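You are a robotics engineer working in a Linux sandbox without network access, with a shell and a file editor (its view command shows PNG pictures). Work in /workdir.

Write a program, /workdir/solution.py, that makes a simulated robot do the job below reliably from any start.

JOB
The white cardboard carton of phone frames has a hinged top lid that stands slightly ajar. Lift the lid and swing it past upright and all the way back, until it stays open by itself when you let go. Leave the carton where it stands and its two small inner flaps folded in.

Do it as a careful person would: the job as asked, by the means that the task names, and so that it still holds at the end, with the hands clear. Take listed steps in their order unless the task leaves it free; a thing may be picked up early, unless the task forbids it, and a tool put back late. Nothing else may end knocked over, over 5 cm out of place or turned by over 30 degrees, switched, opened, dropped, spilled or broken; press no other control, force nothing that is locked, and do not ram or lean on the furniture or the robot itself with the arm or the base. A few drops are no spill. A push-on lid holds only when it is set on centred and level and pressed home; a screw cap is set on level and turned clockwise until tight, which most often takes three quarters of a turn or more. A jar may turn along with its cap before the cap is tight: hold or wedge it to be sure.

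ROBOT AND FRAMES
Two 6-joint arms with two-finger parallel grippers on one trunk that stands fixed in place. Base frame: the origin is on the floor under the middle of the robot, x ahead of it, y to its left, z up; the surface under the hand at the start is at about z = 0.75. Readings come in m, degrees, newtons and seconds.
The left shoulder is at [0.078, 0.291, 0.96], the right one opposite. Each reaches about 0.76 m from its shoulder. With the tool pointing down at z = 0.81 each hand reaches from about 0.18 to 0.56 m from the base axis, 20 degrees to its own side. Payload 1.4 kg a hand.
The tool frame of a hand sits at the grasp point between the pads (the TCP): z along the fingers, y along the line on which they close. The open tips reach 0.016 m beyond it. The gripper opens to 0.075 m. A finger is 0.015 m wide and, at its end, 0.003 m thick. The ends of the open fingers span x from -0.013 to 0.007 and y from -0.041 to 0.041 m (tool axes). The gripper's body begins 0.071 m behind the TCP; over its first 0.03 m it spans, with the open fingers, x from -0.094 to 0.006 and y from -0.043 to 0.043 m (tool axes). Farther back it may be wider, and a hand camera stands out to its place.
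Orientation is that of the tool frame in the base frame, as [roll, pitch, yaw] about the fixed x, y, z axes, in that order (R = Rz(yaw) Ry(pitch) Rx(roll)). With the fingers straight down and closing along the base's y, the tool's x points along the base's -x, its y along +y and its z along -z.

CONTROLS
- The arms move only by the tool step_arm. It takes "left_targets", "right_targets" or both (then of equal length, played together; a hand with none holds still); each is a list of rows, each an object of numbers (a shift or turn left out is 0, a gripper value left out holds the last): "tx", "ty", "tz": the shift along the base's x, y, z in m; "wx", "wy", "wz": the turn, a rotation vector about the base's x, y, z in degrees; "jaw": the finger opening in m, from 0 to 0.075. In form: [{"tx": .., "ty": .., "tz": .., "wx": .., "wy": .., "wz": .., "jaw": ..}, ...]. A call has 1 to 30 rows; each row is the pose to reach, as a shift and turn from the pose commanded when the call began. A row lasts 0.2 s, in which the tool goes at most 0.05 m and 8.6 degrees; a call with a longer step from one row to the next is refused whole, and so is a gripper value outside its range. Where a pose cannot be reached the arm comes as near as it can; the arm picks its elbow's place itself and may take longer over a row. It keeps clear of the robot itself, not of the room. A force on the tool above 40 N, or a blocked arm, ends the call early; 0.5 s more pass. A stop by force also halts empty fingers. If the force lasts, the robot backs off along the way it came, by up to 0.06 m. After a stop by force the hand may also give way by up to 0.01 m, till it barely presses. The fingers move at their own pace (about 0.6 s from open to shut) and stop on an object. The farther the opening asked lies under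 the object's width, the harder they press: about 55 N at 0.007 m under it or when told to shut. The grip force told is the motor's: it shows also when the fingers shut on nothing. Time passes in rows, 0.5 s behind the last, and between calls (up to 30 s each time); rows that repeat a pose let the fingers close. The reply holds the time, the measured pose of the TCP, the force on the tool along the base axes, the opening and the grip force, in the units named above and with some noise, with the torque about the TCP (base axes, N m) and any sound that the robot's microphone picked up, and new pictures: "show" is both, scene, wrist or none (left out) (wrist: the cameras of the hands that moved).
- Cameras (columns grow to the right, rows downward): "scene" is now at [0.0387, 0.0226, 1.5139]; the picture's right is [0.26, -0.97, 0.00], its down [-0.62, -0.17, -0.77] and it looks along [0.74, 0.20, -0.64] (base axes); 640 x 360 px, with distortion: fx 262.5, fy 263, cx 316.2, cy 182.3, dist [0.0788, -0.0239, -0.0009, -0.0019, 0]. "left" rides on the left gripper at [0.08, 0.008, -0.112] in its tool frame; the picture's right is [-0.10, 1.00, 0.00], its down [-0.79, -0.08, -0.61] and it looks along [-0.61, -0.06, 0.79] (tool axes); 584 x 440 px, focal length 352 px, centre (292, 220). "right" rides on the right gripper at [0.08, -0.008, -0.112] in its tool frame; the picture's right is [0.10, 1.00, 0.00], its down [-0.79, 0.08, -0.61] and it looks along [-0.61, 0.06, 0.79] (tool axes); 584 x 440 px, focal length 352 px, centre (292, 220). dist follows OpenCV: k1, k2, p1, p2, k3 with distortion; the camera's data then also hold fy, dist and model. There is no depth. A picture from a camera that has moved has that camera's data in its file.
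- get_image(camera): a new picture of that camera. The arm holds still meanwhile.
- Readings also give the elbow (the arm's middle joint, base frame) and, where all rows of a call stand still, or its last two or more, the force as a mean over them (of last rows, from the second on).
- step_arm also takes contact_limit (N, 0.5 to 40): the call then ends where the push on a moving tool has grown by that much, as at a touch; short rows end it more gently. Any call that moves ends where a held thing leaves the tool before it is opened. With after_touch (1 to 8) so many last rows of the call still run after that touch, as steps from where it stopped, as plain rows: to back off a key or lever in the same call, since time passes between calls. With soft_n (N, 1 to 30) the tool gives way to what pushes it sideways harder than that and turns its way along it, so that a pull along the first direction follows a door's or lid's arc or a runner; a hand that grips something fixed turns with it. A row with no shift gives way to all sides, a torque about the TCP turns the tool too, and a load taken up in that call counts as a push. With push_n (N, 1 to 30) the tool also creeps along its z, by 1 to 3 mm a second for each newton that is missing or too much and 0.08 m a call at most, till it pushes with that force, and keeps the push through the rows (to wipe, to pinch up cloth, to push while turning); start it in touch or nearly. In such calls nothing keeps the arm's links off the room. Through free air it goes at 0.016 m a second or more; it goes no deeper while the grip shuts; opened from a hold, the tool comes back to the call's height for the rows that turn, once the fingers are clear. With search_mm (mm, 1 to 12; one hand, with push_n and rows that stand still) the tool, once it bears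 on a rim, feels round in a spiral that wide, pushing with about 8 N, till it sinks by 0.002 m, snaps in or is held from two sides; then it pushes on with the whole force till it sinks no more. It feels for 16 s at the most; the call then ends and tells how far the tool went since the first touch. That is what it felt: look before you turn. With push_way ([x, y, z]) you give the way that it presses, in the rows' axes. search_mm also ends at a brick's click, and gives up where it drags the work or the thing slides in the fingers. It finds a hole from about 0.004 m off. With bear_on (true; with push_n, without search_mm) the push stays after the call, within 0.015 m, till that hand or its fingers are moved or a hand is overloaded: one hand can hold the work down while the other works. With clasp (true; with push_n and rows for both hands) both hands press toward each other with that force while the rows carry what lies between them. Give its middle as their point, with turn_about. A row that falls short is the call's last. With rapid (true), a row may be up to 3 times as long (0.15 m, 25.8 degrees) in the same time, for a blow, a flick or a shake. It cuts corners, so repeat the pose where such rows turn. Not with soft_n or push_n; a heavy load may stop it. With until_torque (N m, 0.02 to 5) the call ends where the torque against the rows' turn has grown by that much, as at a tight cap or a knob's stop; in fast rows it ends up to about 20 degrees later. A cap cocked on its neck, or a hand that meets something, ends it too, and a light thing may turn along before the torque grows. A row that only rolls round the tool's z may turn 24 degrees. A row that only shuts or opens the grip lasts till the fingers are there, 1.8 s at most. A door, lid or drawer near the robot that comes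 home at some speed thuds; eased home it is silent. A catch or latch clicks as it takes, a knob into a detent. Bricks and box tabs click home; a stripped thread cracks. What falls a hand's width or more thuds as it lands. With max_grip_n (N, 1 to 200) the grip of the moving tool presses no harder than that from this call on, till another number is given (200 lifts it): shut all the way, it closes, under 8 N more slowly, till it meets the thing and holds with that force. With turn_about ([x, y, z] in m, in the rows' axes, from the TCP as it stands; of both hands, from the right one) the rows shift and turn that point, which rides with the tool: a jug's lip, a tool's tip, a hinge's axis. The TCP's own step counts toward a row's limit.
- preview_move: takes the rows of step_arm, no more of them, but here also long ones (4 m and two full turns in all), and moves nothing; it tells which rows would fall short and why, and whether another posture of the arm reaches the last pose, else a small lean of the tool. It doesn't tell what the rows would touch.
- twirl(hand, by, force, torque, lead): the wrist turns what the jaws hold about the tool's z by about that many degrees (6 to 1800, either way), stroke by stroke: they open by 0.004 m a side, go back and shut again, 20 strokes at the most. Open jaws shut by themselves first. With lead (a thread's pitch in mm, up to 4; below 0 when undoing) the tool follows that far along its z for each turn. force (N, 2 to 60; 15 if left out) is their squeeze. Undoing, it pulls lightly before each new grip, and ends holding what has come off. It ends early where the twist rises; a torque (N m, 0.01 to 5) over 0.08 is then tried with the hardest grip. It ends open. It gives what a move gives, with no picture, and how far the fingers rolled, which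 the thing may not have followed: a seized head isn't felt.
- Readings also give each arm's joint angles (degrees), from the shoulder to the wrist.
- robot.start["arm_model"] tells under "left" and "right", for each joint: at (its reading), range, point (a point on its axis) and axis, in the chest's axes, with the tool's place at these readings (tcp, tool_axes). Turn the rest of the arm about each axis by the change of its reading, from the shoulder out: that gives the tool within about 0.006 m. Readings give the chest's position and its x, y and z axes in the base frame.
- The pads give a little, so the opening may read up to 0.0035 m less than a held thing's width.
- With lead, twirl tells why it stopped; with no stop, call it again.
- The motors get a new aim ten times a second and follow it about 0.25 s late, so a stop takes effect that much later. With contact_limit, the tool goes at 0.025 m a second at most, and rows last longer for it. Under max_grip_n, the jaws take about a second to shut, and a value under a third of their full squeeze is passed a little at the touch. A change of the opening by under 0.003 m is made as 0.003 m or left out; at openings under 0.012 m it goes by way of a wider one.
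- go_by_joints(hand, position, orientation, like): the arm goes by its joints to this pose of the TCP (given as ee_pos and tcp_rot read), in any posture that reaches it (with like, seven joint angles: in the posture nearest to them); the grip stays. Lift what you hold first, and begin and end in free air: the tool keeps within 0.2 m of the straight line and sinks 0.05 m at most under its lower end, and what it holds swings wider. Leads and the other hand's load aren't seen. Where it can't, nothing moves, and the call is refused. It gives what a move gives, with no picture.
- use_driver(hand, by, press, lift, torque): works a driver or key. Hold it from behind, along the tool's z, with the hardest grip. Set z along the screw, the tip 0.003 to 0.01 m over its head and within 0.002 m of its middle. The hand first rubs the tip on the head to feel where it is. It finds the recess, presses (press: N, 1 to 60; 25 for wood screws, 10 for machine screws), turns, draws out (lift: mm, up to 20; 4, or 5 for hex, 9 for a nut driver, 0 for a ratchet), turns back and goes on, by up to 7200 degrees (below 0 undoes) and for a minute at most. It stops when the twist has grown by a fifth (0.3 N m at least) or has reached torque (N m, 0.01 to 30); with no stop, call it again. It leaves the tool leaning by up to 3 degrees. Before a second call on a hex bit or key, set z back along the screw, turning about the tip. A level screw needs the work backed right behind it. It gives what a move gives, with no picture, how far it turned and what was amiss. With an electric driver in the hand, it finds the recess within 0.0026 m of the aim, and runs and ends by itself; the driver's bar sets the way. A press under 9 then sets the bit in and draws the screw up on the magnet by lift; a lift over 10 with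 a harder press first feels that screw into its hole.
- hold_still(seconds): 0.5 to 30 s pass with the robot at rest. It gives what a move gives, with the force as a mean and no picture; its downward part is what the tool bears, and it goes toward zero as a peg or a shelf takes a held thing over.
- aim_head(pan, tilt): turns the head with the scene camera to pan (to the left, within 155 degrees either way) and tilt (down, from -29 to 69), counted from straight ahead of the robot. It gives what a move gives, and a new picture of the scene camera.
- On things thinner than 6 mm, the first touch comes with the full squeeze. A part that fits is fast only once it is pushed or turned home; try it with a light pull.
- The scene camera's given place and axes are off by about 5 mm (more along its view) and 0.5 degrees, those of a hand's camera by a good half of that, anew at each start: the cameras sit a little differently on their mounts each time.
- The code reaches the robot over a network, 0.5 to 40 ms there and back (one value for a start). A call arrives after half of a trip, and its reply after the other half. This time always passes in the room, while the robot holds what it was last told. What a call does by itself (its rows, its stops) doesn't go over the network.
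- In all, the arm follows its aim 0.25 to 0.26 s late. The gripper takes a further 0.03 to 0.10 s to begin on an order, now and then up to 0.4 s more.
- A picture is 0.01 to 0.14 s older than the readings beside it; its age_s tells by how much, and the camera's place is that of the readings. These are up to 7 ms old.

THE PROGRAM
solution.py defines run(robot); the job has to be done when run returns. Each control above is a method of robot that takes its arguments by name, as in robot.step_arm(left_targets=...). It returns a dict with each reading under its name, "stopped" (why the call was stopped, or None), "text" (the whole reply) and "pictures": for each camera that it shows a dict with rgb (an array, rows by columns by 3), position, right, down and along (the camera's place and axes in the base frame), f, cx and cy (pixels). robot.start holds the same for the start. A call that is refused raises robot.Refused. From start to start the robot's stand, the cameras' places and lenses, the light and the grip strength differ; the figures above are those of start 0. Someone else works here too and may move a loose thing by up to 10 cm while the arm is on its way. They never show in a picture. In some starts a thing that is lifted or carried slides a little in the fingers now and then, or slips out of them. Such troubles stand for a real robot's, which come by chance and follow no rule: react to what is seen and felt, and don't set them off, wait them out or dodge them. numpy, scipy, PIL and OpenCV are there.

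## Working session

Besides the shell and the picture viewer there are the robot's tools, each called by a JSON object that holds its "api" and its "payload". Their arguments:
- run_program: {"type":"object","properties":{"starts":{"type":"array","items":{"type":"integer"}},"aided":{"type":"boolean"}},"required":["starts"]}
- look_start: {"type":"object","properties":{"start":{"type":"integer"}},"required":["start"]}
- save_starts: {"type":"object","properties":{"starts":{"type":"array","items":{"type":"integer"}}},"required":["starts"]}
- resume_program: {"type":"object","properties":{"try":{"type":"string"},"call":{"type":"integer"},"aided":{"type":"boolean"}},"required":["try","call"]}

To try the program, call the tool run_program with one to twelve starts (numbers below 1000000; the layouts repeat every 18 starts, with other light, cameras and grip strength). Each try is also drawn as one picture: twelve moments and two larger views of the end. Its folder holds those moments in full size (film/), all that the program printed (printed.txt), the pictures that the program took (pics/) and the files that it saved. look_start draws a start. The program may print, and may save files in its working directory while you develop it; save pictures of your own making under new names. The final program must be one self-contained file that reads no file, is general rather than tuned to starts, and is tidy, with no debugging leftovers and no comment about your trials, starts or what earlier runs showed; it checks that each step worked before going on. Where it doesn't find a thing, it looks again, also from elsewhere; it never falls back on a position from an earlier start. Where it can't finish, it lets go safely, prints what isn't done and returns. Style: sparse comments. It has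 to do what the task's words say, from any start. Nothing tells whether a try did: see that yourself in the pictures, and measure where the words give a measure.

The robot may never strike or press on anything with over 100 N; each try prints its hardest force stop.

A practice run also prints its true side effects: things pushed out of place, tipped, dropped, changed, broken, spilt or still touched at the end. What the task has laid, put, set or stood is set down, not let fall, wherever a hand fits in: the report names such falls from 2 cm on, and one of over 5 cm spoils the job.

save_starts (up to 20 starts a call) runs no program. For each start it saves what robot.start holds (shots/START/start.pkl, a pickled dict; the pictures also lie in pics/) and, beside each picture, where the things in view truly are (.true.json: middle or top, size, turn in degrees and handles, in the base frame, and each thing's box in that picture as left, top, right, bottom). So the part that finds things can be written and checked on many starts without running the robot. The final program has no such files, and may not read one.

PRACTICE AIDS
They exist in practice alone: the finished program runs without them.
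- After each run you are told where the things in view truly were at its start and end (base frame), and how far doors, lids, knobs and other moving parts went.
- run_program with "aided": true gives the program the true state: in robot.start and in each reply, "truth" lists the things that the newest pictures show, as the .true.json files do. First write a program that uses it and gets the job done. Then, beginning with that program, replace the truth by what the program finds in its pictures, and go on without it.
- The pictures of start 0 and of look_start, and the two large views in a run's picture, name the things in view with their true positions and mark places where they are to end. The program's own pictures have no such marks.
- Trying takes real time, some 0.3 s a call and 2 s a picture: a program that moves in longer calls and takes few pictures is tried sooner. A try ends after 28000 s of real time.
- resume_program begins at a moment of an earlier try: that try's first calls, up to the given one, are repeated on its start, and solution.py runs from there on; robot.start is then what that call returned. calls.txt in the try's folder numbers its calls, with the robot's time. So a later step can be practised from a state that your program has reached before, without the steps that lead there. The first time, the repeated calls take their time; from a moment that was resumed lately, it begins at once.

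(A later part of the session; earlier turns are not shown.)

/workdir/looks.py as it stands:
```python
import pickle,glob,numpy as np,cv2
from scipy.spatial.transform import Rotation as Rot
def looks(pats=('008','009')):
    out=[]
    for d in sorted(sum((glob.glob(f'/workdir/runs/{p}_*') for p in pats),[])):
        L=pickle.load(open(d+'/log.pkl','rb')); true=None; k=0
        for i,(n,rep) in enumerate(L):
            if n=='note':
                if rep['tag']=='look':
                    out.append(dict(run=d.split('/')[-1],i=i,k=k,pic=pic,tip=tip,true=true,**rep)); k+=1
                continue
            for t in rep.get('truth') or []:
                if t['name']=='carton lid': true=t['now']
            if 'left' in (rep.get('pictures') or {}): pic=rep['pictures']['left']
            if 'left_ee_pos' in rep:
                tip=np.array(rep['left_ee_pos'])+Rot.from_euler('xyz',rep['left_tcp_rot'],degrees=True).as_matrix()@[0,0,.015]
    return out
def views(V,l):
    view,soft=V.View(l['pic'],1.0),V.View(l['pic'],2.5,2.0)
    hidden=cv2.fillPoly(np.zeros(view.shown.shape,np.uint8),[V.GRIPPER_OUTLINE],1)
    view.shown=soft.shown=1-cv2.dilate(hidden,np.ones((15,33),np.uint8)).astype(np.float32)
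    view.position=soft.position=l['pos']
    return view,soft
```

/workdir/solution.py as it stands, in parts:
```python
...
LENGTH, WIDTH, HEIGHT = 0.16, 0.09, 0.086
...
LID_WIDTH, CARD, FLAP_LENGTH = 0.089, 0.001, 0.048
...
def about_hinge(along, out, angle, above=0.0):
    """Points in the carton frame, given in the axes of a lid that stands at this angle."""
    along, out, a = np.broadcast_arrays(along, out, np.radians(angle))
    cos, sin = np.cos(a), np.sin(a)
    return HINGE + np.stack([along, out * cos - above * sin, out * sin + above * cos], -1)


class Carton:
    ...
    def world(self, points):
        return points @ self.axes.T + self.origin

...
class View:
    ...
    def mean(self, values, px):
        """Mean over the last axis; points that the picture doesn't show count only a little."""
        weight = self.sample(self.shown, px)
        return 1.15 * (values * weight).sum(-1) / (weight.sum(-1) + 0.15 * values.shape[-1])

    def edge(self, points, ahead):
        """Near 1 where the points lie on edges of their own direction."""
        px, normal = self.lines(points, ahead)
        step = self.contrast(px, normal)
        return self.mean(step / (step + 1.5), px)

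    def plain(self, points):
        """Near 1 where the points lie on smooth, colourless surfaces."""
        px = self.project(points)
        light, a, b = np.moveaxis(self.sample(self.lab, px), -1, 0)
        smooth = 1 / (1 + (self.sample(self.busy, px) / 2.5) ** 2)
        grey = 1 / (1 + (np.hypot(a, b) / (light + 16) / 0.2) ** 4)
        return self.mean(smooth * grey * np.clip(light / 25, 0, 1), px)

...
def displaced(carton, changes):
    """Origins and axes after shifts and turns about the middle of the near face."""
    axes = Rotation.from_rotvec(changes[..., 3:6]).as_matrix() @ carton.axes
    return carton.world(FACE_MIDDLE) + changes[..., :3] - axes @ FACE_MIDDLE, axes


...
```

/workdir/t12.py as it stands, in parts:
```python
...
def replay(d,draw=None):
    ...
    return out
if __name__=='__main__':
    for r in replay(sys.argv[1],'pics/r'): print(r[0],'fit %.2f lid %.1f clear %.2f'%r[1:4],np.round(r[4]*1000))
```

```bash
cd /workdir && cat > t13.py <<'E'
from looks import *
import solution as V, t12, sys
from multiprocessing import Pool
old_angle=V.lid_angle
def make(base):
    def lid_angle(view, carton):
        angles = np.arange(5.0, 206, 0.5)[:, None, None]
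        out = np.linspace(0.25, 0.96, 24) * V.LID_WIDTH
        slack = np.array([-0.0007, 0, 0.0007])[:, None, None] * V.Z
        near = view.edge(*(carton.world(V.about_hinge(0, r, angles, V.CARD) + slack) for r in (out, out + 0.002)))
        along = np.linspace(0.03, 0.5, 12) * V.LENGTH
        width = V.LID_WIDTH + np.linspace(-0.003, 0.003, 7)[:, None]
        free = view.edge(*(carton.world(V.about_hinge(x, width, angles, V.CARD)) for x in (along, along + 0.004)))
        face = view.plain(carton.world(V.about_hinge(np.linspace(0.1,0.9,6)[:,None] * V.LENGTH, out[:-2:3], angles, V.CARD))).mean(-1)
        score = (near.max(-1) + near.mean(-1) + 0.5 * free.max(-1))*(base+face)
        return angles.ravel()[score.argmax()]
    return lid_angle
FN=[old_angle,make(0.5),make(0.15)]
Ls=[l for l in looks(('009','010','011')) if 'seen' in l]
def work(n):
    l=Ls[n]; view,soft=views(V,l); c=V.Carton(**l['seen'])
    rng=np.random.default_rng(n); res=[]
    for k in range(8):
        ch=rng.normal(size=7)*np.array([.0005]*3+[.008]*3+[0])*(k>0)
        g=V.Carton(*V.displaced(c,ch))
        res.append([f(view,g) for f in FN])
    return l['run'],l['k'],l['true'],l['lid'],np.array(res)
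if __name__=='__main__':
    cv2.setNumThreads(1)
    print(len(Ls),Ls[0].keys())
    with Pool(2) as p: R=p.map(work,range(len(Ls)))
    bad=np.zeros(3); n=0
    for run,k,true,lid,res in R:
        if true is None: continue
        b=(np.abs(res-true)>8).sum(0); bad+=b; n+=len(res)
        if b.any(): print(run,k,true,round(lid,1),b,res[0])
    print(bad,n)
E
time python t13.py
```

```text
128 dict_keys(['run', 'i', 'k', 'pic', 'tip', 'true', 'tag', 'lid', 'carton', 'seen', 'pos'])
011_start13 0 18.0 2.6 [8 8 8] [59.  5.  5.]
011_start17 1 18.0 4.5 [4 8 8] [10.5 74.5 74.5]
011_start17 7 36.7 37.1 [1 0 0] [38. 38. 38.]
[13. 16. 16.] 1024
real	0m41.385s
user	1m14.381s
sys	0m1.405s
```

```bash
cd /workdir && cat > t14.py <<'E'
import glob,numpy as np,cv2,solution as V,t12
from t13 import FN
from multiprocessing import Pool
def work(a):
    d,i=a; V.lid_angle=FN[i]
    return d,i,t12.replay(d)
if __name__=='__main__':
    cv2.setNumThreads(1)
    with Pool(2) as p:
        for d,i,out in p.imap(work,[(d,i) for d in sorted(glob.glob('runs/012_*')) for i in (0,1)]):
            print(d[-3:],i,' | '.join('%.2f %5.1f %.2f'%r[1:4] for r in out))
E
time python t14.py
```

```text
100 0 0.73  17.4 0.75 | 0.62  18.3 0.73 | 0.54  18.5 0.66 | 0.54  18.5 0.69 | 0.56  37.1 0.66 | 0.61 172.3 0.54 | 0.64 201.0 0.61 | 0.66 200.5 0.66
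100 1 0.73  17.4 0.75 | 0.62  18.3 0.73 | 0.54  18.5 0.66 | 0.54  18.5 0.69 | 0.56  37.1 0.66 | 0.60 172.4 0.54 | 0.64 201.0 0.61 | 0.66 200.5 0.66
101 0 0.73  17.9 0.78 | 0.62  18.5 0.83 | 0.50  18.0 0.67 | 0.59  18.5 0.72 | 0.62  34.1 0.71 | 0.70 173.5 0.63 | 0.71 200.3 0.63 | 0.74 200.4 0.68
101 1 0.73  17.9 0.78 | 0.62  18.5 0.83 | 0.50  18.0 0.67 | 0.59  18.4 0.72 | 0.62  34.1 0.71 | 0.70 173.5 0.64 | 0.71 200.2 0.63 | 0.74 200.5 0.68
102 0 0.72  17.8 0.81 | 0.66  18.4 0.77 | 0.64  18.6 0.66 | 0.65  18.5 0.65 | 0.67  34.1 0.71 | 0.71 179.1 0.59 | 0.75 200.5 0.69 | 0.75 200.8 0.70
102 1 0.72  17.8 0.81 | 0.66  18.4 0.77 | 0.64  18.6 0.66 | 0.65  18.5 0.65 | 0.67  34.2 0.71 | 0.71 179.2 0.59 | 0.75 200.4 0.69 | 0.75 200.9 0.70
103 0 0.73  17.7 0.78 | 0.64  18.4 0.80 | 0.58  18.5 0.71 | 0.61  18.4 0.70 | 0.63  34.4 0.70 | 0.72 174.4 0.62 | 0.71 200.4 0.67 | 0.75 200.4 0.67
103 1 0.73  17.7 0.78 | 0.64  18.4 0.80 | 0.58  18.5 0.71 | 0.61  18.4 0.70 | 0.63  34.4 0.71 | 0.72 174.5 0.63 | 0.71 200.4 0.67 | 0.75 200.3 0.68
104 0 0.67  17.6 0.72 | 0.54  18.6 0.74 | 0.53  18.5 0.65 | 0.51  18.5 0.65 | 0.54  37.2 0.63 | 0.65 175.8 0.56 | 0.65 200.4 0.64 | 0.65 200.1 0.67
104 1 0.67  17.6 0.72 | 0.54  18.6 0.74 | 0.53  18.5 0.65 | 0.51  18.5 0.65 | 0.54  37.2 0.63 | 0.65 175.8 0.56 | 0.65 200.4 0.64 | 0.65 200.1 0.67
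105 0 0.75  17.9 0.80 | 0.68  18.5 0.80 | 0.67  18.5 0.75 | 0.68  18.3 0.76 | 0.65  34.9 0.71 | 0.73 176.0 0.62 | 0.72 200.9 0.69 | 0.73 200.4 0.70
105 1 0.75  17.9 0.80 | 0.68  18.5 0.80 | 0.67  18.5 0.75 | 0.68  18.3 0.76 | 0.65  34.9 0.71 | 0.73 176.1 0.62 | 0.71 200.9 0.69 | 0.73 200.4 0.70
106 0 0.74  17.8 0.76 | 0.64  18.3 0.75 | 0.57  18.4 0.73 | 0.63  18.3 0.72 | 0.60  35.2 0.68 | 0.71 174.0 0.62 | 0.74 200.6 0.71 | 0.69 200.3 0.68
106 1 0.74  17.8 0.76 | 0.64  18.3 0.75 | 0.57  18.4 0.73 | 0.63  18.3 0.72 | 0.60  35.2 0.68 | 0.71 174.0 0.62 | 0.74 200.6 0.71 | 0.69 200.3 0.68
107 0 0.72  17.4 0.74 | 0.61  18.3 0.75 | 0.57  18.5 0.68 | 0.61  18.5 0.69 | 0.66  87.5 0.14 | 0.67  43.8 0.70 | 0.58  44.5 0.62 | 0.63 178.5 0.57 | 0.70 201.0 0.66 | 0.64 200.5 0.71
107 1 0.72  17.4 0.74 | 0.61  18.3 0.75 | 0.57  18.5 0.68 | 0.61  18.5 0.69 | 0.67  33.8 0.67 | 0.67  43.8 0.70 | 0.58  44.6 0.62 | 0.64 178.5 0.58 | 0.70 201.1 0.66 | 0.64 200.5 0.71
108 0 0.77  17.4 0.80 | 0.68  18.5 0.80 | 0.61  18.4 0.60 | 0.69  18.4 0.64 | 0.66  40.2 0.64 | 0.73 173.7 0.59 | 0.74 200.6 0.68 | 0.72 201.2 0.69
108 1 0.77  17.4 0.80 | 0.68  18.5 0.80 | 0.61  18.4 0.60 | 0.69  18.4 0.64 | 0.66  40.2 0.64 | 0.72 173.9 0.59 | 0.74 200.7 0.68 | 0.73 200.0 0.68
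109 0 0.73  17.3 0.73 | 0.58  18.4 0.76 | 0.55  18.4 0.68 | 0.54  17.5 0.60 | 0.53  38.0 0.66 | 0.67 169.0 0.60 | 0.69 200.3 0.66 | 0.66 200.3 0.68
109 1 0.73  17.3 0.73 | 0.58  18.4 0.76 | 0.55  18.4 0.68 | 0.54  17.5 0.60 | 0.53  38.0 0.66 | 0.67 169.0 0.60 | 0.69 200.3 0.66 | 0.66 200.4 0.68
110 0 0.71  17.6 0.74 | 0.63  18.5 0.65 | 0.61  18.3 0.68 | 0.59  18.5 0.70 | 0.56  33.5 0.67 | 0.65 172.2 0.57 | 0.65 201.4 0.60 | 0.70 200.8 0.66
110 1 0.71  17.6 0.74 | 0.63  18.5 0.65 | 0.61  18.3 0.68 | 0.59  18.5 0.70 | 0.56  33.5 0.67 | 0.65 172.2 0.57 | 0.65 201.4 0.60 | 0.70 200.8 0.66
111 0 0.77  17.4 0.74 | 0.66  18.7 0.72 | 0.60  18.5 0.76 | 0.61  18.4 0.74 | 0.60  39.5 0.68 | 0.70 168.2 0.62 | 0.71 200.1 0.67 | 0.72 199.9 0.70
111 1 0.77  17.4 0.74 | 0.66  18.7 0.72 | 0.60  18.5 0.76 | 0.61  18.4 0.74 | 0.60  39.4 0.68 | 0.70 168.2 0.62 | 0.70 200.1 0.67 | 0.72 199.9 0.70
real	3m7.846s
user	5m51.008s
sys	0m15.827s
```

```bash
cd /workdir && python - <<'E'
s=open('vis.txt').read()
old='''    score = near.max(-1) + near.mean(-1) + 0.5 * free.max(-1)
'''
new='''    face = carton.world(about_hinge(np.linspace(0.1, 0.9, 6)[:, None] * LENGTH, out[:-2:3], angles, CARD))
    score = (near.max(-1) + near.mean(-1) + 0.5 * free.max(-1)) * (0.5 + view.plain(face).mean(-1))
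'''
assert s.count(old)==1
s=s.replace(old,new).replace("The angle at which the lid's near edge and free edge fit the picture best.","The angle at which the lid's near edge, free edge and plain face fit the picture best.")
open('vis.txt','w').write(s)
E
cat vis.txt ctl.txt | grep -v 'note(' > solution.py; diff solution_012.py solution.py; awk 'length>120' solution.py; python t12.py runs/012_start107
```

```text
240c240
<     """The angle at which the lid's near edge and free edge fit the picture best."""
---
>     """The angle at which the lid's near edge, free edge and plain face fit the picture best."""
248c248,249
<     score = near.max(-1) + near.mean(-1) + 0.5 * free.max(-1)
---
>     face = carton.world(about_hinge(np.linspace(0.1, 0.9, 6)[:, None] * LENGTH, out[:-2:3], angles, CARD))
>     score = (near.max(-1) + near.mean(-1) + 0.5 * free.max(-1)) * (0.5 + view.plain(face).mean(-1))
006 fit 0.72 lid 17.4 clear 0.74 [-105.   43.  105.]
009 fit 0.61 lid 18.3 clear 0.75 [-69.  57.  45.]
014 fit 0.57 lid 18.5 clear 0.68 [-18.  63.  11.]
022 fit 0.61 lid 18.5 clear 0.69 [11. 63.  9.]
025 fit 0.67 lid 33.8 clear 0.67 [19. 46. 18.]
030 fit 0.67 lid 43.8 clear 0.70 [-100.   36.  110.]
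033 fit 0.58 lid 44.6 clear 0.62 [-58.  59.  32.]
042 fit 0.64 lid 178.5 clear 0.58 [-49. -42.  20.]
051 fit 0.70 lid 201.1 clear 0.66 [-47. -35.  20.]
056 fit 0.64 lid 200.5 clear 0.71 [-99. -24. 118.]
```

{"api": "run_program", "payload": {"starts": [20112,31113,42114,53115,64116,75117,86118,97119,108120,219121,330122,441123], "aided": false}}

```text
start 20112: the program ran to its end; ended at 65 s after 37 calls; force stops 0; side effects: none; picture: runs/013_start20112/film.png
truly, at the start (base frame, m): carton lid middle [0.621, 0.095, 0.852], turned to 18.0 degrees (shut 0.0, open 200.0); front carton flap middle [0.565, 0.093, 0.836], turned to -0.0 degrees (shut 0.0, open 190.0); SIM tray middle [0.543, -0.086, 0.751], turned -30.0 degrees; SIM tray middle [0.555, -0.117, 0.755], turned -20.0 degrees; charging board middle [0.555, -0.129, 0.754], turned -70.0 degrees; shield can middle [0.558, -0.146, 0.757], turned -140.0 degrees; sleeved phone frame middle [0.621, 0.131, 0.792], turned -91.0 degrees; charging board middle [0.564, -0.164, 0.753], turned -57.0 degrees; charging board middle [0.569, -0.144, 0.753], turned -91.0 degrees; clear bracket dish middle [0.61, 0.192, 0.763], turned -90.0 degrees; white carton middle [0.621, 0.093, 0.792], turned -91.0 degrees; charging board middle [0.562, -0.195, 0.751], turned 110.0 degrees; charging board middle [0.564, -0.216, 0.755], turned -90.0 degrees; charging board middle [0.575, -0.18, 0.757], turned 137.0 degrees; SIM tray middle [0.585, -0.118, 0.755], turned 10.0 degrees; SIM tray middle [0.587, -0.157, 0.756], turned -95.0 degrees
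truly, at the end (base frame, m): carton lid middle [0.619, 0.002, 0.82], turned to 199.2 degrees (shut 0.0, open 200.0); front carton flap middle [0.565, 0.093, 0.836], turned to -0.0 degrees (shut 0.0, open 190.0); clear bracket dish middle [0.61, 0.192, 0.763], turned -90.0 degrees; sleeved phone frame middle [0.621, 0.131, 0.792], turned -91.0 degrees; sleeved phone frame middle [0.621, 0.125, 0.792], turned -91.0 degrees; sleeved phone frame middle [0.622, 0.119, 0.792], turned -91.0 degrees; sleeved phone frame middle [0.622, 0.112, 0.792], turned -91.0 degrees; sleeved phone frame middle [0.622, 0.106, 0.794], turned -91.0 degrees; tweezer leg middle [0.669, 0.268, 0.817], turned to -0.0 degrees (shut 0.0, open 3.0); tweezers middle [0.669, 0.268, 0.81], turned -159.0 degrees; sleeved phone frame middle [0.62, 0.1, 0.791], turned -91.0 degrees; sleeved phone frame middle [0.62, 0.093, 0.794], turned -91.0 degrees; sleeved phone frame middle [0.62, 0.087, 0.791], turned -91.0 degrees; sleeved phone frame middle [0.619, 0.081, 0.794], turned -91.0 degrees; white carton middle [0.621, 0.093, 0.792], turned -91.0 degrees; sleeved phone frame middle [0.62, 0.074, 0.791], turned -91.0 degrees
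truly, parts that move: carton lid turns from 0 (shut) to 200 (open) degrees: 18 at the start, 18 to 199.2 on the way, 199.2 at the end; front carton flap turns from 0 (shut) to 190 (open) degrees: -0 at the start, -0 to -0 on the way, -0 at the end; tweezer leg turns from 0 (shut) to 3 (open) degrees: -0 at the start, -0 to -0 on the way, -0 at the end; back carton flap turns from 0 (shut) to 190 (open) degrees: -0 at the start, -0 to -0 on the way, -0 at the end
The lid stays open at 200 degrees.

start 31113: the program ran to its end; ended at 65 s after 38 calls; force stops 0; side effects: none; picture: runs/013_start31113/film.png
truly, at the start (base frame, m): carton lid middle [0.621, 0.095, 0.852], turned to 18.0 degrees (shut 0.0, open 200.0); front carton flap middle [0.565, 0.093, 0.836], turned to -0.0 degrees (shut 0.0, open 190.0); SIM tray middle [0.543, -0.086, 0.751], turned -30.0 degrees; sleeved phone frame middle [0.621, 0.131, 0.792], turned -91.0 degrees; SIM tray middle [0.555, -0.117, 0.755], turned -20.0 degrees; charging board middle [0.555, -0.129, 0.754], turned -70.0 degrees; shield can middle [0.558, -0.146, 0.757], turned -140.0 degrees; white carton middle [0.621, 0.093, 0.792], turned -91.0 degrees; charging board middle [0.564, -0.164, 0.753], turned -57.0 degrees; charging board middle [0.569, -0.144, 0.753], turned -91.0 degrees; clear bracket dish middle [0.61, 0.192, 0.763], turned -90.0 degrees; charging board middle [0.562, -0.195, 0.751], turned 110.0 degrees; charging board middle [0.575, -0.18, 0.757], turned 137.0 degrees; charging board middle [0.564, -0.216, 0.755], turned -90.0 degrees; SIM tray middle [0.585, -0.118, 0.755], turned 10.0 degrees; SIM tray middle [0.587, -0.157, 0.756], turned -95.0 degrees
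truly, at the end (base frame, m): carton lid middle [0.619, 0.002, 0.821], turned to 198.9 degrees (shut 0.0, open 200.0); front carton flap middle [0.565, 0.093, 0.836], turned to -0.0 degrees (shut 0.0, open 190.0); sleeved phone frame middle [0.621, 0.131, 0.792], turned -91.0 degrees; clear bracket dish middle [0.61, 0.192, 0.763], turned -90.0 degrees; sleeved phone frame middle [0.621, 0.125, 0.792], turned -91.0 degrees; sleeved phone frame middle [0.622, 0.119, 0.792], turned -91.0 degrees; sleeved phone frame middle [0.622, 0.112, 0.792], turned -91.0 degrees; sleeved phone frame middle [0.622, 0.106, 0.794], turned -91.0 degrees; tweezer leg middle [0.669, 0.268, 0.817], turned to -0.0 degrees (shut 0.0, open 3.0); tweezers middle [0.669, 0.268, 0.81], turned -159.0 degrees; sleeved phone frame middle [0.62, 0.1, 0.791], turned -91.0 degrees; sleeved phone frame middle [0.62, 0.093, 0.794], turned -91.0 degrees; sleeved phone frame middle [0.62, 0.087, 0.791], turned -91.0 degrees; sleeved phone frame middle [0.619, 0.081, 0.794], turned -91.0 degrees; white carton middle [0.621, 0.093, 0.792], turned -91.0 degrees; sleeved phone frame middle [0.62, 0.074, 0.791], turned -91.0 degrees
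truly, parts that move: carton lid turns from 0 (shut) to 200 (open) degrees: 18 at the start, 18 to 198.9 on the way, 198.9 at the end; front carton flap turns from 0 (shut) to 190 (open) degrees: -0 at the start, -0 to -0 on the way, -0 at the end; tweezer leg turns from 0 (shut) to 3 (open) degrees: -0 at the start, -0 to -0 on the way, -0 at the end; back carton flap turns from 0 (shut) to 190 (open) degrees: -0 at the start, -0 to -0 on the way, -0 at the end
The lid stays open at 199 degrees.

start 42114: the program ran to its end; ended at 64 s after 37 calls; force stops 0; side effects: none; picture: runs/013_start42114/film.png
truly, at the start (base frame, m): carton lid middle [0.671, 0.045, 0.852], turned to 18.0 degrees (shut 0.0, open 200.0); front carton flap middle [0.615, 0.043, 0.836], turned to -0.0 degrees (shut 0.0, open 190.0); SIM tray middle [0.593, -0.136, 0.751], turned -30.0 degrees
truly, at the end (base frame, m): carton lid middle [0.669, -0.048, 0.82], turned to 199.5 degrees (shut 0.0, open 200.0); front carton flap middle [0.615, 0.043, 0.836], turned to -0.0 degrees (shut 0.0, open 190.0); clear bracket dish middle [0.66, 0.142, 0.763], turned -90.0 degrees; tweezer leg middle [0.719, 0.218, 0.817], turned to -0.0 degrees (shut 0.0, open 3.0); tweezers middle [0.719, 0.218, 0.81], turned -159.0 degrees; sleeved phone frame middle [0.671, 0.081, 0.792], turned -91.0 degrees; sleeved phone frame middle [0.671, 0.075, 0.792], turned -91.0 degrees; sleeved phone frame middle [0.672, 0.068, 0.792], turned -91.0 degrees; sleeved phone frame middle [0.672, 0.062, 0.792], turned -91.0 degrees; cracked phone middle [0.65, 0.372, 0.757], turned -98.0 degrees; sleeved phone frame middle [0.672, 0.056, 0.794], turned -91.0 degrees; sleeved phone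 frame middle [0.67, 0.05, 0.791], turned -91.0 degrees; sleeved phone frame middle [0.67, 0.043, 0.794], turned -91.0 degrees; sleeved phone frame middle [0.67, 0.037, 0.791], turned -91.0 degrees; sleeved phone frame middle [0.669, 0.031, 0.794], turned -91.0 degrees; white carton middle [0.671, 0.043, 0.792], turned -91.0 degrees
truly, parts that move: carton lid turns from 0 (shut) to 200 (open) degrees: 18 at the start, 18 to 199.5 on the way, 199.5 at the end; front carton flap turns from 0 (shut) to 190 (open) degrees: -0 at the start, -0 to -0 on the way, -0 at the end; tweezer leg turns from 0 (shut) to 3 (open) degrees: -0 at the start, -0 to -0 on the way, -0 at the end; back carton flap turns from 0 (shut) to 190 (open) degrees: -0 at the start, -0 to -0 on the way, -0 at the end
The lid stays open at 200 degrees.

start 53115: the program ran to its end; ended at 65 s after 37 calls; force stops 0; side effects: none; picture: runs/013_start53115/film.png
truly, at the start (base frame, m): carton lid middle [0.671, 0.045, 0.852], turned to 18.0 degrees (shut 0.0, open 200.0); SIM tray middle [0.593, -0.136, 0.751], turned -30.0 degrees; SIM tray middle [0.605, -0.167, 0.755], turned -20.0 degrees; charging board middle [0.605, -0.179, 0.754], turned -70.0 degrees; shield can middle [0.608, -0.196, 0.757], turned -140.0 degrees; front carton flap middle [0.615, 0.043, 0.836], turned to -0.0 degrees (shut 0.0, open 190.0); charging board middle [0.614, -0.214, 0.753], turned -57.0 degrees; charging board middle [0.619, -0.194, 0.753], turned -91.0 degrees; charging board middle [0.612, -0.245, 0.751], turned 110.0 degrees; charging board middle [0.614, -0.266, 0.755], turned -90.0 degrees; charging board middle [0.625, -0.23, 0.757], turned 137.0 degrees; SIM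 tray middle [0.635, -0.168, 0.755], turned 10.0 degrees; SIM tray middle [0.637, -0.207, 0.756], turned -95.0 degrees; SIM tray middle [0.642, -0.185, 0.753], turned -47.0 degrees; charging board middle [0.629, -0.266, 0.753], turned -125.0 degrees; SIM tray middle [0.644, -0.13, 0.751], turned -50.0 degrees
truly, at the end (base frame, m): carton lid middle [0.669, -0.048, 0.82], turned to 200.0 degrees (shut 0.0, open 200.0); front carton flap middle [0.615, 0.043, 0.836], turned to -0.0 degrees (shut 0.0, open 190.0); clear bracket dish middle [0.66, 0.142, 0.763], turned -90.0 degrees; tweezer leg middle [0.719, 0.218, 0.817], turned to -0.0 degrees (shut 0.0, open 3.0); tweezers middle [0.719, 0.218, 0.81], turned -159.0 degrees; sleeved phone frame middle [0.671, 0.081, 0.792], turned -91.0 degrees; sleeved phone frame middle [0.671, 0.075, 0.792], turned -91.0 degrees; sleeved phone frame middle [0.672, 0.069, 0.792], turned -91.0 degrees; sleeved phone frame middle [0.672, 0.062, 0.792], turned -91.0 degrees; cracked phone middle [0.65, 0.372, 0.757], turned -98.0 degrees; sleeved phone frame middle [0.672, 0.056, 0.794], turned -91.0 degrees; sleeved phone frame middle [0.67, 0.05, 0.791], turned -91.0 degrees; sleeved phone frame middle [0.67, 0.043, 0.794], turned -91.0 degrees; sleeved phone frame middle [0.67, 0.037, 0.791], turned -91.0 degrees; sleeved phone frame middle [0.669, 0.031, 0.794], turned -91.0 degrees; white carton middle [0.671, 0.043, 0.792], turned -91.0 degrees
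truly, parts that move: carton lid turns from 0 (shut) to 200 (open) degrees: 18 at the start, 18 to 200 on the way, 200 at the end; front carton flap turns from 0 (shut) to 190 (open) degrees: -0 at the start, -0 to -0 on the way, -0 at the end; back carton flap turns from 0 (shut) to 190 (open) degrees: -0 at the start, -0 to -0 on the way, -0 at the end; tweezer leg turns from 0 (shut) to 3 (open) degrees: -0 at the start, -0 to -0 on the way, -0 at the end
The lid stays open at 201 degrees.

start 64116: the program ran to its end; ended at 65 s after 38 calls; force stops 0; side effects: none; picture: runs/013_start64116/film.png
truly, at the start (base frame, m): carton lid middle [0.621, 0.095, 0.852], turned to 18.0 degrees (shut 0.0, open 200.0); front carton flap middle [0.565, 0.093, 0.836], turned to -0.0 degrees (shut 0.0, open 190.0); SIM tray middle [0.543, -0.086, 0.751], turned -30.0 degrees; SIM tray middle [0.555, -0.117, 0.755], turned -20.0 degrees; charging board middle [0.555, -0.129, 0.754], turned -70.0 degrees; shield can middle [0.558, -0.146, 0.757], turned -140.0 degrees; charging board middle [0.564, -0.164, 0.753], turned -57.0 degrees; charging board middle [0.569, -0.144, 0.753], turned -91.0 degrees; sleeved phone frame middle [0.621, 0.131, 0.792], turned -91.0 degrees; charging board middle [0.562, -0.195, 0.751], turned 110.0 degrees; charging board middle [0.575, -0.18, 0.757], turned 137.0 degrees; charging board middle [0.564, -0.216, 0.755], turned -90.0 degrees; SIM tray middle [0.585, -0.118, 0.755], turned 10.0 degrees; clear bracket dish middle [0.61, 0.192, 0.763], turned -90.0 degrees; SIM tray middle [0.587, -0.157, 0.756], turned -95.0 degrees; white carton middle [0.621, 0.093, 0.792], turned -91.0 degrees
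truly, at the end (base frame, m): carton lid middle [0.619, 0.002, 0.82], turned to 200.0 degrees (shut 0.0, open 200.0); front carton flap middle [0.565, 0.093, 0.836], turned to -0.0 degrees (shut 0.0, open 190.0); sleeved phone frame middle [0.621, 0.131, 0.792], turned -91.0 degrees; clear bracket dish middle [0.61, 0.192, 0.763], turned -90.0 degrees; sleeved phone frame middle [0.621, 0.125, 0.792], turned -91.0 degrees; sleeved phone frame middle [0.622, 0.119, 0.792], turned -91.0 degrees; sleeved phone frame middle [0.622, 0.112, 0.792], turned -91.0 degrees; sleeved phone frame middle [0.622, 0.106, 0.794], turned -91.0 degrees; tweezer leg middle [0.669, 0.268, 0.817], turned to -0.0 degrees (shut 0.0, open 3.0); sleeved phone frame middle [0.62, 0.1, 0.791], turned -91.0 degrees; tweezers middle [0.669, 0.268, 0.81], turned -159.0 degrees; sleeved phone frame middle [0.62, 0.093, 0.794], turned -91.0 degrees; sleeved phone frame middle [0.62, 0.087, 0.791], turned -91.0 degrees; sleeved phone frame middle [0.619, 0.081, 0.794], turned -91.0 degrees; white carton middle [0.621, 0.093, 0.792], turned -91.0 degrees; sleeved phone frame middle [0.62, 0.074, 0.791], turned -91.0 degrees
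truly, parts that move: carton lid turns from 0 (shut) to 200 (open) degrees: 18 at the start, 18 to 200 on the way, 200 at the end; front carton flap turns from 0 (shut) to 190 (open) degrees: -0 at the start, -0 to -0 on the way, -0 at the end; tweezer leg turns from 0 (shut) to 3 (open) degrees: -0 at the start, -0 to -0 on the way, -0 at the end; back carton flap turns from 0 (shut) to 190 (open) degrees: -0 at the start, -0 to -0 on the way, -0 at the end
The lid stays open at 200 degrees.

start 75117: the program ran to its end; ended at 63 s after 37 calls; force stops 0; side effects: none; picture: runs/013_start75117/film.png
truly, at the start (base frame, m): carton lid middle [0.621, 0.095, 0.852], turned to 18.0 degrees (shut 0.0, open 200.0); side key middle [0.571, -0.335, 0.753], turned -77.0 degrees; charging board middle [0.564, -0.216, 0.755], turned -90.0 degrees; SIM tray middle [0.587, -0.32, 0.755], turned -20.0 degrees; charging board middle [0.578, -0.23, 0.751], turned 174.0 degrees; charging board middle [0.562, -0.195, 0.751], turned 110.0 degrees; charging board middle [0.588, -0.251, 0.752], turned -74.0 degrees; charging board middle [0.579, -0.216, 0.753], turned -125.0 degrees; charging board middle [0.592, -0.242, 0.757], turned -1.0 degrees; SIM tray middle [0.599, -0.317, 0.755], turned -20.0 degrees; torn flex connector middle [0.597, -0.245, 0.759], turned 27.0 degrees; charging board middle [0.593, -0.237, 0.756], turned 149.0 degrees; SIM tray middle [0.6, -0.332, 0.753], turned -18.0 degrees; charging board middle [0.575, -0.18, 0.757], turned 137.0 degrees; charging board middle [0.564, -0.164, 0.753], turned -57.0 degrees; SIM tray middle [0.594, -0.205, 0.757], turned -109.0 degrees
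truly, at the end (base frame, m): carton lid middle [0.619, 0.002, 0.82], turned to 200.0 degrees (shut 0.0, open 200.0); front carton flap middle [0.565, 0.093, 0.836], turned to -0.0 degrees (shut 0.0, open 190.0); clear bracket dish middle [0.61, 0.192, 0.763], turned -90.0 degrees; sleeved phone frame middle [0.621, 0.131, 0.792], turned -91.0 degrees; sleeved phone frame middle [0.621, 0.125, 0.792], turned -91.0 degrees; sleeved phone frame middle [0.622, 0.119, 0.792], turned -91.0 degrees; sleeved phone frame middle [0.622, 0.112, 0.792], turned -91.0 degrees; sleeved phone frame middle [0.622, 0.106, 0.794], turned -91.0 degrees; tweezer leg middle [0.669, 0.269, 0.817], turned to -0.0 degrees (shut 0.0, open 3.0); tweezers middle [0.669, 0.268, 0.81], turned -159.0 degrees; sleeved phone frame middle [0.62, 0.1, 0.791], turned -91.0 degrees; sleeved phone frame middle [0.62, 0.093, 0.794], turned -91.0 degrees; sleeved phone frame middle [0.62, 0.087, 0.791], turned -91.0 degrees; sleeved phone frame middle [0.619, 0.081, 0.794], turned -91.0 degrees; white carton middle [0.621, 0.093, 0.792], turned -91.0 degrees; sleeved phone frame middle [0.62, 0.075, 0.791], turned -91.0 degrees
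truly, parts that move: carton lid turns from 0 (shut) to 200 (open) degrees: 18 at the start, 18 to 200 on the way, 200 at the end; front carton flap turns from 0 (shut) to 190 (open) degrees: -0 at the start, -0 to -0 on the way, -0 at the end; tweezer leg turns from 0 (shut) to 3 (open) degrees: -0 at the start, -0 to -0 on the way, -0 at the end; back carton flap turns from 0 (shut) to 190 (open) degrees: -0 at the start, -0 to -0 on the way, -0 at the end
The lid stays open at 200 degrees.

start 86118: the program ran to its end; ended at 64 s after 37 calls; force stops 0; side effects: none; picture: runs/013_start86118/film.png
truly, at the start (base frame, m): carton lid middle [0.621, 0.095, 0.852], turned to 18.0 degrees (shut 0.0, open 200.0); side key middle [0.571, -0.335, 0.753], turned -77.0 degrees; charging board middle [0.564, -0.216, 0.755], turned -90.0 degrees; SIM tray middle [0.587, -0.32, 0.755], turned -20.0 degrees; charging board middle [0.578, -0.23, 0.751], turned 174.0 degrees; charging board middle [0.588, -0.251, 0.752], turned -74.0 degrees; charging board middle [0.562, -0.195, 0.751], turned 110.0 degrees; charging board middle [0.592, -0.242, 0.757], turned -1.0 degrees; charging board middle [0.579, -0.216, 0.753], turned -125.0 degrees; SIM tray middle [0.599, -0.317, 0.755], turned -20.0 degrees; torn flex connector middle [0.597, -0.245, 0.759], turned 27.0 degrees; charging board middle [0.593, -0.237, 0.756], turned 149.0 degrees; SIM tray middle [0.6, -0.332, 0.753], turned -18.0 degrees; charging board middle [0.575, -0.18, 0.757], turned 137.0 degrees; charging board middle [0.564, -0.164, 0.753], turned -57.0 degrees; SIM tray middle [0.594, -0.205, 0.757], turned -109.0 degrees
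truly, at the end (base frame, m): carton lid middle [0.619, 0.002, 0.82], turned to 200.0 degrees (shut 0.0, open 200.0); front carton flap middle [0.565, 0.093, 0.836], turned to -0.0 degrees (shut 0.0, open 190.0); clear bracket dish middle [0.61, 0.192, 0.763], turned -90.0 degrees; sleeved phone frame middle [0.621, 0.131, 0.792], turned -91.0 degrees; sleeved phone frame middle [0.621, 0.125, 0.792], turned -91.0 degrees; sleeved phone frame middle [0.622, 0.119, 0.792], turned -91.0 degrees; sleeved phone frame middle [0.622, 0.112, 0.792], turned -91.0 degrees; sleeved phone frame middle [0.622, 0.106, 0.794], turned -91.0 degrees; tweezer leg middle [0.669, 0.269, 0.817], turned to -0.0 degrees (shut 0.0, open 3.0); tweezers middle [0.669, 0.268, 0.81], turned -159.0 degrees; sleeved phone frame middle [0.62, 0.1, 0.791], turned -91.0 degrees; sleeved phone frame middle [0.62, 0.093, 0.794], turned -91.0 degrees; sleeved phone frame middle [0.62, 0.087, 0.791], turned -91.0 degrees; sleeved phone frame middle [0.619, 0.081, 0.794], turned -91.0 degrees; white carton middle [0.621, 0.093, 0.792], turned -91.0 degrees; sleeved phone frame middle [0.62, 0.075, 0.791], turned -91.0 degrees
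truly, parts that move: carton lid turns from 0 (shut) to 200 (open) degrees: 18 at the start, 18 to 200 on the way, 200 at the end; front carton flap turns from 0 (shut) to 190 (open) degrees: -0 at the start, -0 to -0 on the way, -0 at the end; tweezer leg turns from 0 (shut) to 3 (open) degrees: -0 at the start, -0 to -0 on the way, -0 at the end; back carton flap turns from 0 (shut) to 190 (open) degrees: -0 at the start, -0 to -0 on the way, -0 at the end
The lid stays open at 201 degrees.

start 97119: the program ran to its end; ended at 63 s after 36 calls; force stops 0; side effects: none; picture: runs/013_start97119/film.png
truly, at the start (base frame, m): carton lid middle [0.621, 0.095, 0.852], turned to 18.0 degrees (shut 0.0, open 200.0); SIM tray middle [0.543, -0.086, 0.751], turned -30.0 degrees; SIM tray middle [0.555, -0.117, 0.755], turned -20.0 degrees; charging board middle [0.555, -0.129, 0.754], turned -70.0 degrees; shield can middle [0.558, -0.146, 0.757], turned -140.0 degrees; charging board middle [0.564, -0.164, 0.753], turned -57.0 degrees; charging board middle [0.569, -0.144, 0.753], turned -91.0 degrees; front carton flap middle [0.565, 0.093, 0.836], turned to -0.0 degrees (shut 0.0, open 190.0); charging board middle [0.562, -0.195, 0.751], turned 110.0 degrees; charging board middle [0.564, -0.216, 0.755], turned -90.0 degrees; charging board middle [0.575, -0.18, 0.757], turned 137.0 degrees; SIM tray middle [0.585, -0.118, 0.755], turned 10.0 degrees; SIM tray middle [0.587, -0.157, 0.756], turned -95.0 degrees; SIM tray middle [0.592, -0.135, 0.753], turned -47.0 degrees; charging board middle [0.579, -0.216, 0.753], turned -125.0 degrees; SIM tray middle [0.594, -0.08, 0.751], turned -50.0 degrees
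truly, at the end (base frame, m): carton lid middle [0.619, 0.002, 0.82], turned to 200.0 degrees (shut 0.0, open 200.0); front carton flap middle [0.565, 0.093, 0.836], turned to -0.0 degrees (shut 0.0, open 190.0); sleeved phone frame middle [0.621, 0.131, 0.792], turned -91.0 degrees; clear bracket dish middle [0.61, 0.192, 0.763], turned -90.0 degrees; sleeved phone frame middle [0.621, 0.125, 0.792], turned -91.0 degrees; sleeved phone frame middle [0.622, 0.119, 0.792], turned -91.0 degrees; sleeved phone frame middle [0.622, 0.112, 0.792], turned -91.0 degrees; tweezer leg middle [0.669, 0.268, 0.817], turned to -0.0 degrees (shut 0.0, open 3.0); sleeved phone frame middle [0.622, 0.106, 0.794], turned -91.0 degrees; tweezers middle [0.669, 0.268, 0.81], turned -159.0 degrees; sleeved phone frame middle [0.62, 0.1, 0.791], turned -91.0 degrees; sleeved phone frame middle [0.62, 0.093, 0.794], turned -91.0 degrees; sleeved phone frame middle [0.62, 0.087, 0.791], turned -91.0 degrees; sleeved phone frame middle [0.619, 0.081, 0.794], turned -91.0 degrees; white carton middle [0.621, 0.093, 0.792], turned -91.0 degrees; sleeved phone frame middle [0.62, 0.074, 0.791], turned -91.0 degrees
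truly, parts that move: carton lid turns from 0 (shut) to 200 (open) degrees: 18 at the start, 18 to 200 on the way, 200 at the end; front carton flap turns from 0 (shut) to 190 (open) degrees: -0 at the start, -0 to -0 on the way, -0 at the end; tweezer leg turns from 0 (shut) to 3 (open) degrees: -0 at the start, -0 to -0 on the way, -0 at the end; back carton flap turns from 0 (shut) to 190 (open) degrees: -0 at the start, -0 to -0 on the way, -0 at the end
The lid stays open at 200 degrees.

start 108120: the program ran to its end; ended at 62 s after 36 calls; force stops 0; side effects: none; picture: runs/013_start108120/film.png
truly, at the start (base frame, m): carton lid middle [0.671, 0.045, 0.852], turned to 18.0 degrees (shut 0.0, open 200.0); SIM tray middle [0.593, -0.136, 0.751], turned -30.0 degrees; SIM tray middle [0.605, -0.167, 0.755], turned -20.0 degrees; front carton flap middle [0.615, 0.043, 0.836], turned to -0.0 degrees (shut 0.0, open 190.0); charging board middle [0.605, -0.179, 0.754], turned -70.0 degrees; shield can middle [0.608, -0.196, 0.757], turned -140.0 degrees; charging board middle [0.614, -0.214, 0.753], turned -57.0 degrees; charging board middle [0.619, -0.194, 0.753], turned -91.0 degrees; charging board middle [0.612, -0.245, 0.751], turned 110.0 degrees; charging board middle [0.614, -0.266, 0.755], turned -90.0 degrees; charging board middle [0.625, -0.23, 0.757], turned 137.0 degrees; SIM tray middle [0.635, -0.168, 0.755], turned 10.0 degrees; SIM tray middle [0.637, -0.207, 0.756], turned -95.0 degrees; SIM tray middle [0.642, -0.185, 0.753], turned -47.0 degrees
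truly, at the end (base frame, m): carton lid middle [0.669, -0.048, 0.82], turned to 200.0 degrees (shut 0.0, open 200.0); front carton flap middle [0.615, 0.043, 0.836], turned to -0.0 degrees (shut 0.0, open 190.0); clear bracket dish middle [0.66, 0.142, 0.763], turned -90.0 degrees; tweezer leg middle [0.719, 0.218, 0.817], turned to -0.0 degrees (shut 0.0, open 3.0); tweezers middle [0.719, 0.218, 0.81], turned -159.0 degrees; sleeved phone frame middle [0.671, 0.081, 0.792], turned -91.0 degrees; sleeved phone frame middle [0.671, 0.075, 0.792], turned -91.0 degrees; sleeved phone frame middle [0.672, 0.068, 0.792], turned -91.0 degrees; sleeved phone frame middle [0.672, 0.062, 0.792], turned -91.0 degrees; sleeved phone frame middle [0.672, 0.056, 0.794], turned -91.0 degrees; cracked phone middle [0.65, 0.372, 0.757], turned -98.0 degrees; sleeved phone frame middle [0.67, 0.05, 0.791], turned -91.0 degrees; sleeved phone frame middle [0.67, 0.043, 0.794], turned -91.0 degrees; sleeved phone frame middle [0.67, 0.037, 0.791], turned -91.0 degrees; sleeved phone frame middle [0.669, 0.031, 0.794], turned -91.0 degrees; white carton middle [0.671, 0.043, 0.792], turned -91.0 degrees
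truly, parts that move: carton lid turns from 0 (shut) to 200 (open) degrees: 18 at the start, 18 to 200 on the way, 200 at the end; front carton flap turns from 0 (shut) to 190 (open) degrees: -0 at the start, -0 to -0 on the way, -0 at the end; tweezer leg turns from 0 (shut) to 3 (open) degrees: -0 at the start, -0 to -0 on the way, -0 at the end; back carton flap turns from 0 (shut) to 190 (open) degrees: -0 at the start, -0 to -0 on the way, -0 at the end
The lid stays open at 201 degrees.

start 219121: the program ran to its end; ended at 63 s after 37 calls; force stops 0; side effects: none; picture: runs/013_start219121/film.png
truly, at the start (base frame, m): carton lid middle [0.671, 0.095, 0.852], turned to 18.0 degrees (shut 0.0, open 200.0); charging board middle [0.614, -0.216, 0.755], turned -90.0 degrees; SIM tray middle [0.637, -0.32, 0.755], turned -20.0 degrees; charging board middle [0.612, -0.195, 0.751], turned 110.0 degrees; charging board middle [0.628, -0.23, 0.751], turned 174.0 degrees; charging board middle [0.638, -0.251, 0.752], turned -74.0 degrees; charging board middle [0.629, -0.216, 0.753], turned -125.0 degrees; charging board middle [0.642, -0.242, 0.757], turned -1.0 degrees; side key middle [0.629, -0.394, 0.753], turned -16.0 degrees; SIM tray middle [0.649, -0.317, 0.755], turned -20.0 degrees; torn flex connector middle [0.647, -0.245, 0.759], turned 27.0 degrees; charging board middle [0.643, -0.237, 0.756], turned 149.0 degrees; antenna strip middle [0.635, -0.391, 0.753], turned -15.0 degrees; SIM tray middle [0.65, -0.332, 0.753], turned -18.0 degrees; charging board middle [0.614, -0.164, 0.753], turned -57.0 degrees; charging board middle [0.625, -0.18, 0.757], turned 137.0 degrees
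truly, at the end (base frame, m): carton lid middle [0.669, 0.002, 0.821], turned to 198.0 degrees (shut 0.0, open 200.0); front carton flap middle [0.615, 0.093, 0.836], turned to -0.0 degrees (shut 0.0, open 190.0); clear bracket dish middle [0.66, 0.192, 0.763], turned -90.0 degrees; sleeved phone frame middle [0.671, 0.131, 0.792], turned -91.0 degrees; sleeved phone frame middle [0.671, 0.125, 0.792], turned -91.0 degrees; sleeved phone frame middle [0.672, 0.119, 0.792], turned -91.0 degrees; sleeved phone frame middle [0.672, 0.112, 0.792], turned -91.0 degrees; sleeved phone frame middle [0.672, 0.106, 0.794], turned -91.0 degrees; sleeved phone frame middle [0.67, 0.1, 0.791], turned -91.0 degrees; sleeved phone frame middle [0.67, 0.093, 0.794], turned -91.0 degrees; tweezer leg middle [0.719, 0.269, 0.817], turned to -0.0 degrees (shut 0.0, open 3.0); tweezers middle [0.719, 0.268, 0.81], turned -159.0 degrees; sleeved phone frame middle [0.67, 0.087, 0.791], turned -91.0 degrees; sleeved phone frame middle [0.669, 0.081, 0.794], turned -91.0 degrees; white carton middle [0.671, 0.093, 0.792], turned -91.0 degrees; sleeved phone frame middle [0.67, 0.075, 0.791], turned -91.0 degrees
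truly, parts that move: carton lid turns from 0 (shut) to 200 (open) degrees: 18 at the start, 18 to 198 on the way, 198 at the end; front carton flap turns from 0 (shut) to 190 (open) degrees: -0 at the start, -0 to -0 on the way, -0 at the end; tweezer leg turns from 0 (shut) to 3 (open) degrees: -0 at the start, -0 to -0 on the way, -0 at the end; back carton flap turns from 0 (shut) to 190 (open) degrees: -0 at the start, -0 to -0 on the way, -0 at the end
The lid stays open at 198 degrees.

start 330122: the program ran to its end; ended at 66 s after 37 calls; force stops 0; side effects: none; picture: runs/013_start330122/film.png
truly, at the start (base frame, m): carton lid middle [0.671, 0.045, 0.852], turned to 18.0 degrees (shut 0.0, open 200.0); front carton flap middle [0.615, 0.043, 0.836], turned to -0.0 degrees (shut 0.0, open 190.0); SIM tray middle [0.593, -0.136, 0.751], turned -30.0 degrees; SIM tray middle [0.605, -0.167, 0.755], turned -20.0 degrees
truly, at the end (base frame, m): carton lid middle [0.669, -0.048, 0.82], turned to 200.0 degrees (shut 0.0, open 200.0); front carton flap middle [0.615, 0.043, 0.836], turned to -0.0 degrees (shut 0.0, open 190.0); clear bracket dish middle [0.66, 0.142, 0.763], turned -90.0 degrees; tweezers middle [0.719, 0.218, 0.81], turned -159.0 degrees; tweezer leg middle [0.719, 0.218, 0.817], turned to -0.0 degrees (shut 0.0, open 3.0); sleeved phone frame middle [0.671, 0.081, 0.792], turned -91.0 degrees; sleeved phone frame middle [0.671, 0.075, 0.792], turned -91.0 degrees; cracked phone middle [0.65, 0.372, 0.757], turned -98.0 degrees; sleeved phone frame middle [0.672, 0.069, 0.792], turned -91.0 degrees; sleeved phone frame middle [0.672, 0.062, 0.792], turned -91.0 degrees; sleeved phone frame middle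 [0.672, 0.056, 0.794], turned -91.0 degrees; sleeved phone frame middle [0.67, 0.05, 0.791], turned -91.0 degrees; sleeved phone frame middle [0.67, 0.043, 0.794], turned -91.0 degrees; sleeved phone frame middle [0.67, 0.037, 0.791], turned -91.0 degrees; sleeved phone frame middle [0.669, 0.031, 0.794], turned -91.0 degrees; white carton middle [0.671, 0.043, 0.792], turned -91.0 degrees
truly, parts that move: carton lid turns from 0 (shut) to 200 (open) degrees: 18 at the start, 18 to 200 on the way, 200 at the end; front carton flap turns from 0 (shut) to 190 (open) degrees: -0 at the start, -0 to -0 on the way, -0 at the end; tweezer leg turns from 0 (shut) to 3 (open) degrees: -0 at the start, -0 to -0 on the way, -0 at the end; back carton flap turns from 0 (shut) to 190 (open) degrees: -0 at the start, -0 to -0 on the way, -0 at the end
The lid stays open at 201 degrees.

start 441123: the program ran to its end; ended at 64 s after 36 calls; force stops 0; side effects: none; picture: runs/013_start441123/film.png
truly, at the start (base frame, m): carton lid middle [0.671, 0.045, 0.852], turned to 18.0 degrees (shut 0.0, open 200.0); front carton flap middle [0.615, 0.043, 0.836], turned to -0.0 degrees (shut 0.0, open 190.0); SIM tray middle [0.593, -0.136, 0.751], turned -30.0 degrees; SIM tray middle [0.605, -0.167, 0.755], turned -20.0 degrees
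truly, at the end (base frame, m): carton lid middle [0.669, -0.048, 0.82], turned to 200.0 degrees (shut 0.0, open 200.0); front carton flap middle [0.615, 0.043, 0.836], turned to -0.0 degrees (shut 0.0, open 190.0); clear bracket dish middle [0.66, 0.142, 0.763], turned -90.0 degrees; tweezer leg middle [0.719, 0.218, 0.817], turned to -0.0 degrees (shut 0.0, open 3.0); tweezers middle [0.719, 0.218, 0.81], turned -159.0 degrees; sleeved phone frame middle [0.671, 0.081, 0.792], turned -91.0 degrees; sleeved phone frame middle [0.671, 0.075, 0.792], turned -91.0 degrees; sleeved phone frame middle [0.672, 0.069, 0.792], turned -91.0 degrees; cracked phone middle [0.65, 0.372, 0.757], turned -98.0 degrees; sleeved phone frame middle [0.672, 0.062, 0.792], turned -91.0 degrees; sleeved phone frame middle [0.672, 0.056, 0.794], turned -91.0 degrees; sleeved phone frame middle [0.67, 0.05, 0.791], turned -91.0 degrees; sleeved phone frame middle [0.67, 0.043, 0.794], turned -91.0 degrees; sleeved phone frame middle [0.67, 0.037, 0.791], turned -91.0 degrees; sleeved phone frame middle [0.669, 0.031, 0.794], turned -91.0 degrees; white carton middle [0.671, 0.043, 0.792], turned -91.0 degrees
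truly, parts that move: carton lid turns from 0 (shut) to 200 (open) degrees: 18 at the start, 18 to 200 on the way, 200 at the end; front carton flap turns from 0 (shut) to 190 (open) degrees: -0 at the start, -0 to -0 on the way, -0 at the end; tweezer leg turns from 0 (shut) to 3 (open) degrees: -0 at the start, -0 to -0 on the way, -0 at the end; back carton flap turns from 0 (shut) to 190 (open) degrees: -0 at the start, -0 to -0 on the way, -0 at the end; tweezer leg turns from 0 (shut) to 3 (open) degrees: -0 at the start, -0 to -0 on the way, -0 at the end; tweezer leg turns from 0 (shut) to 3 (open) degrees: -0 at the start, -0 to -0 on the way, -0 at the end
The lid stays open at 200 degrees.
```

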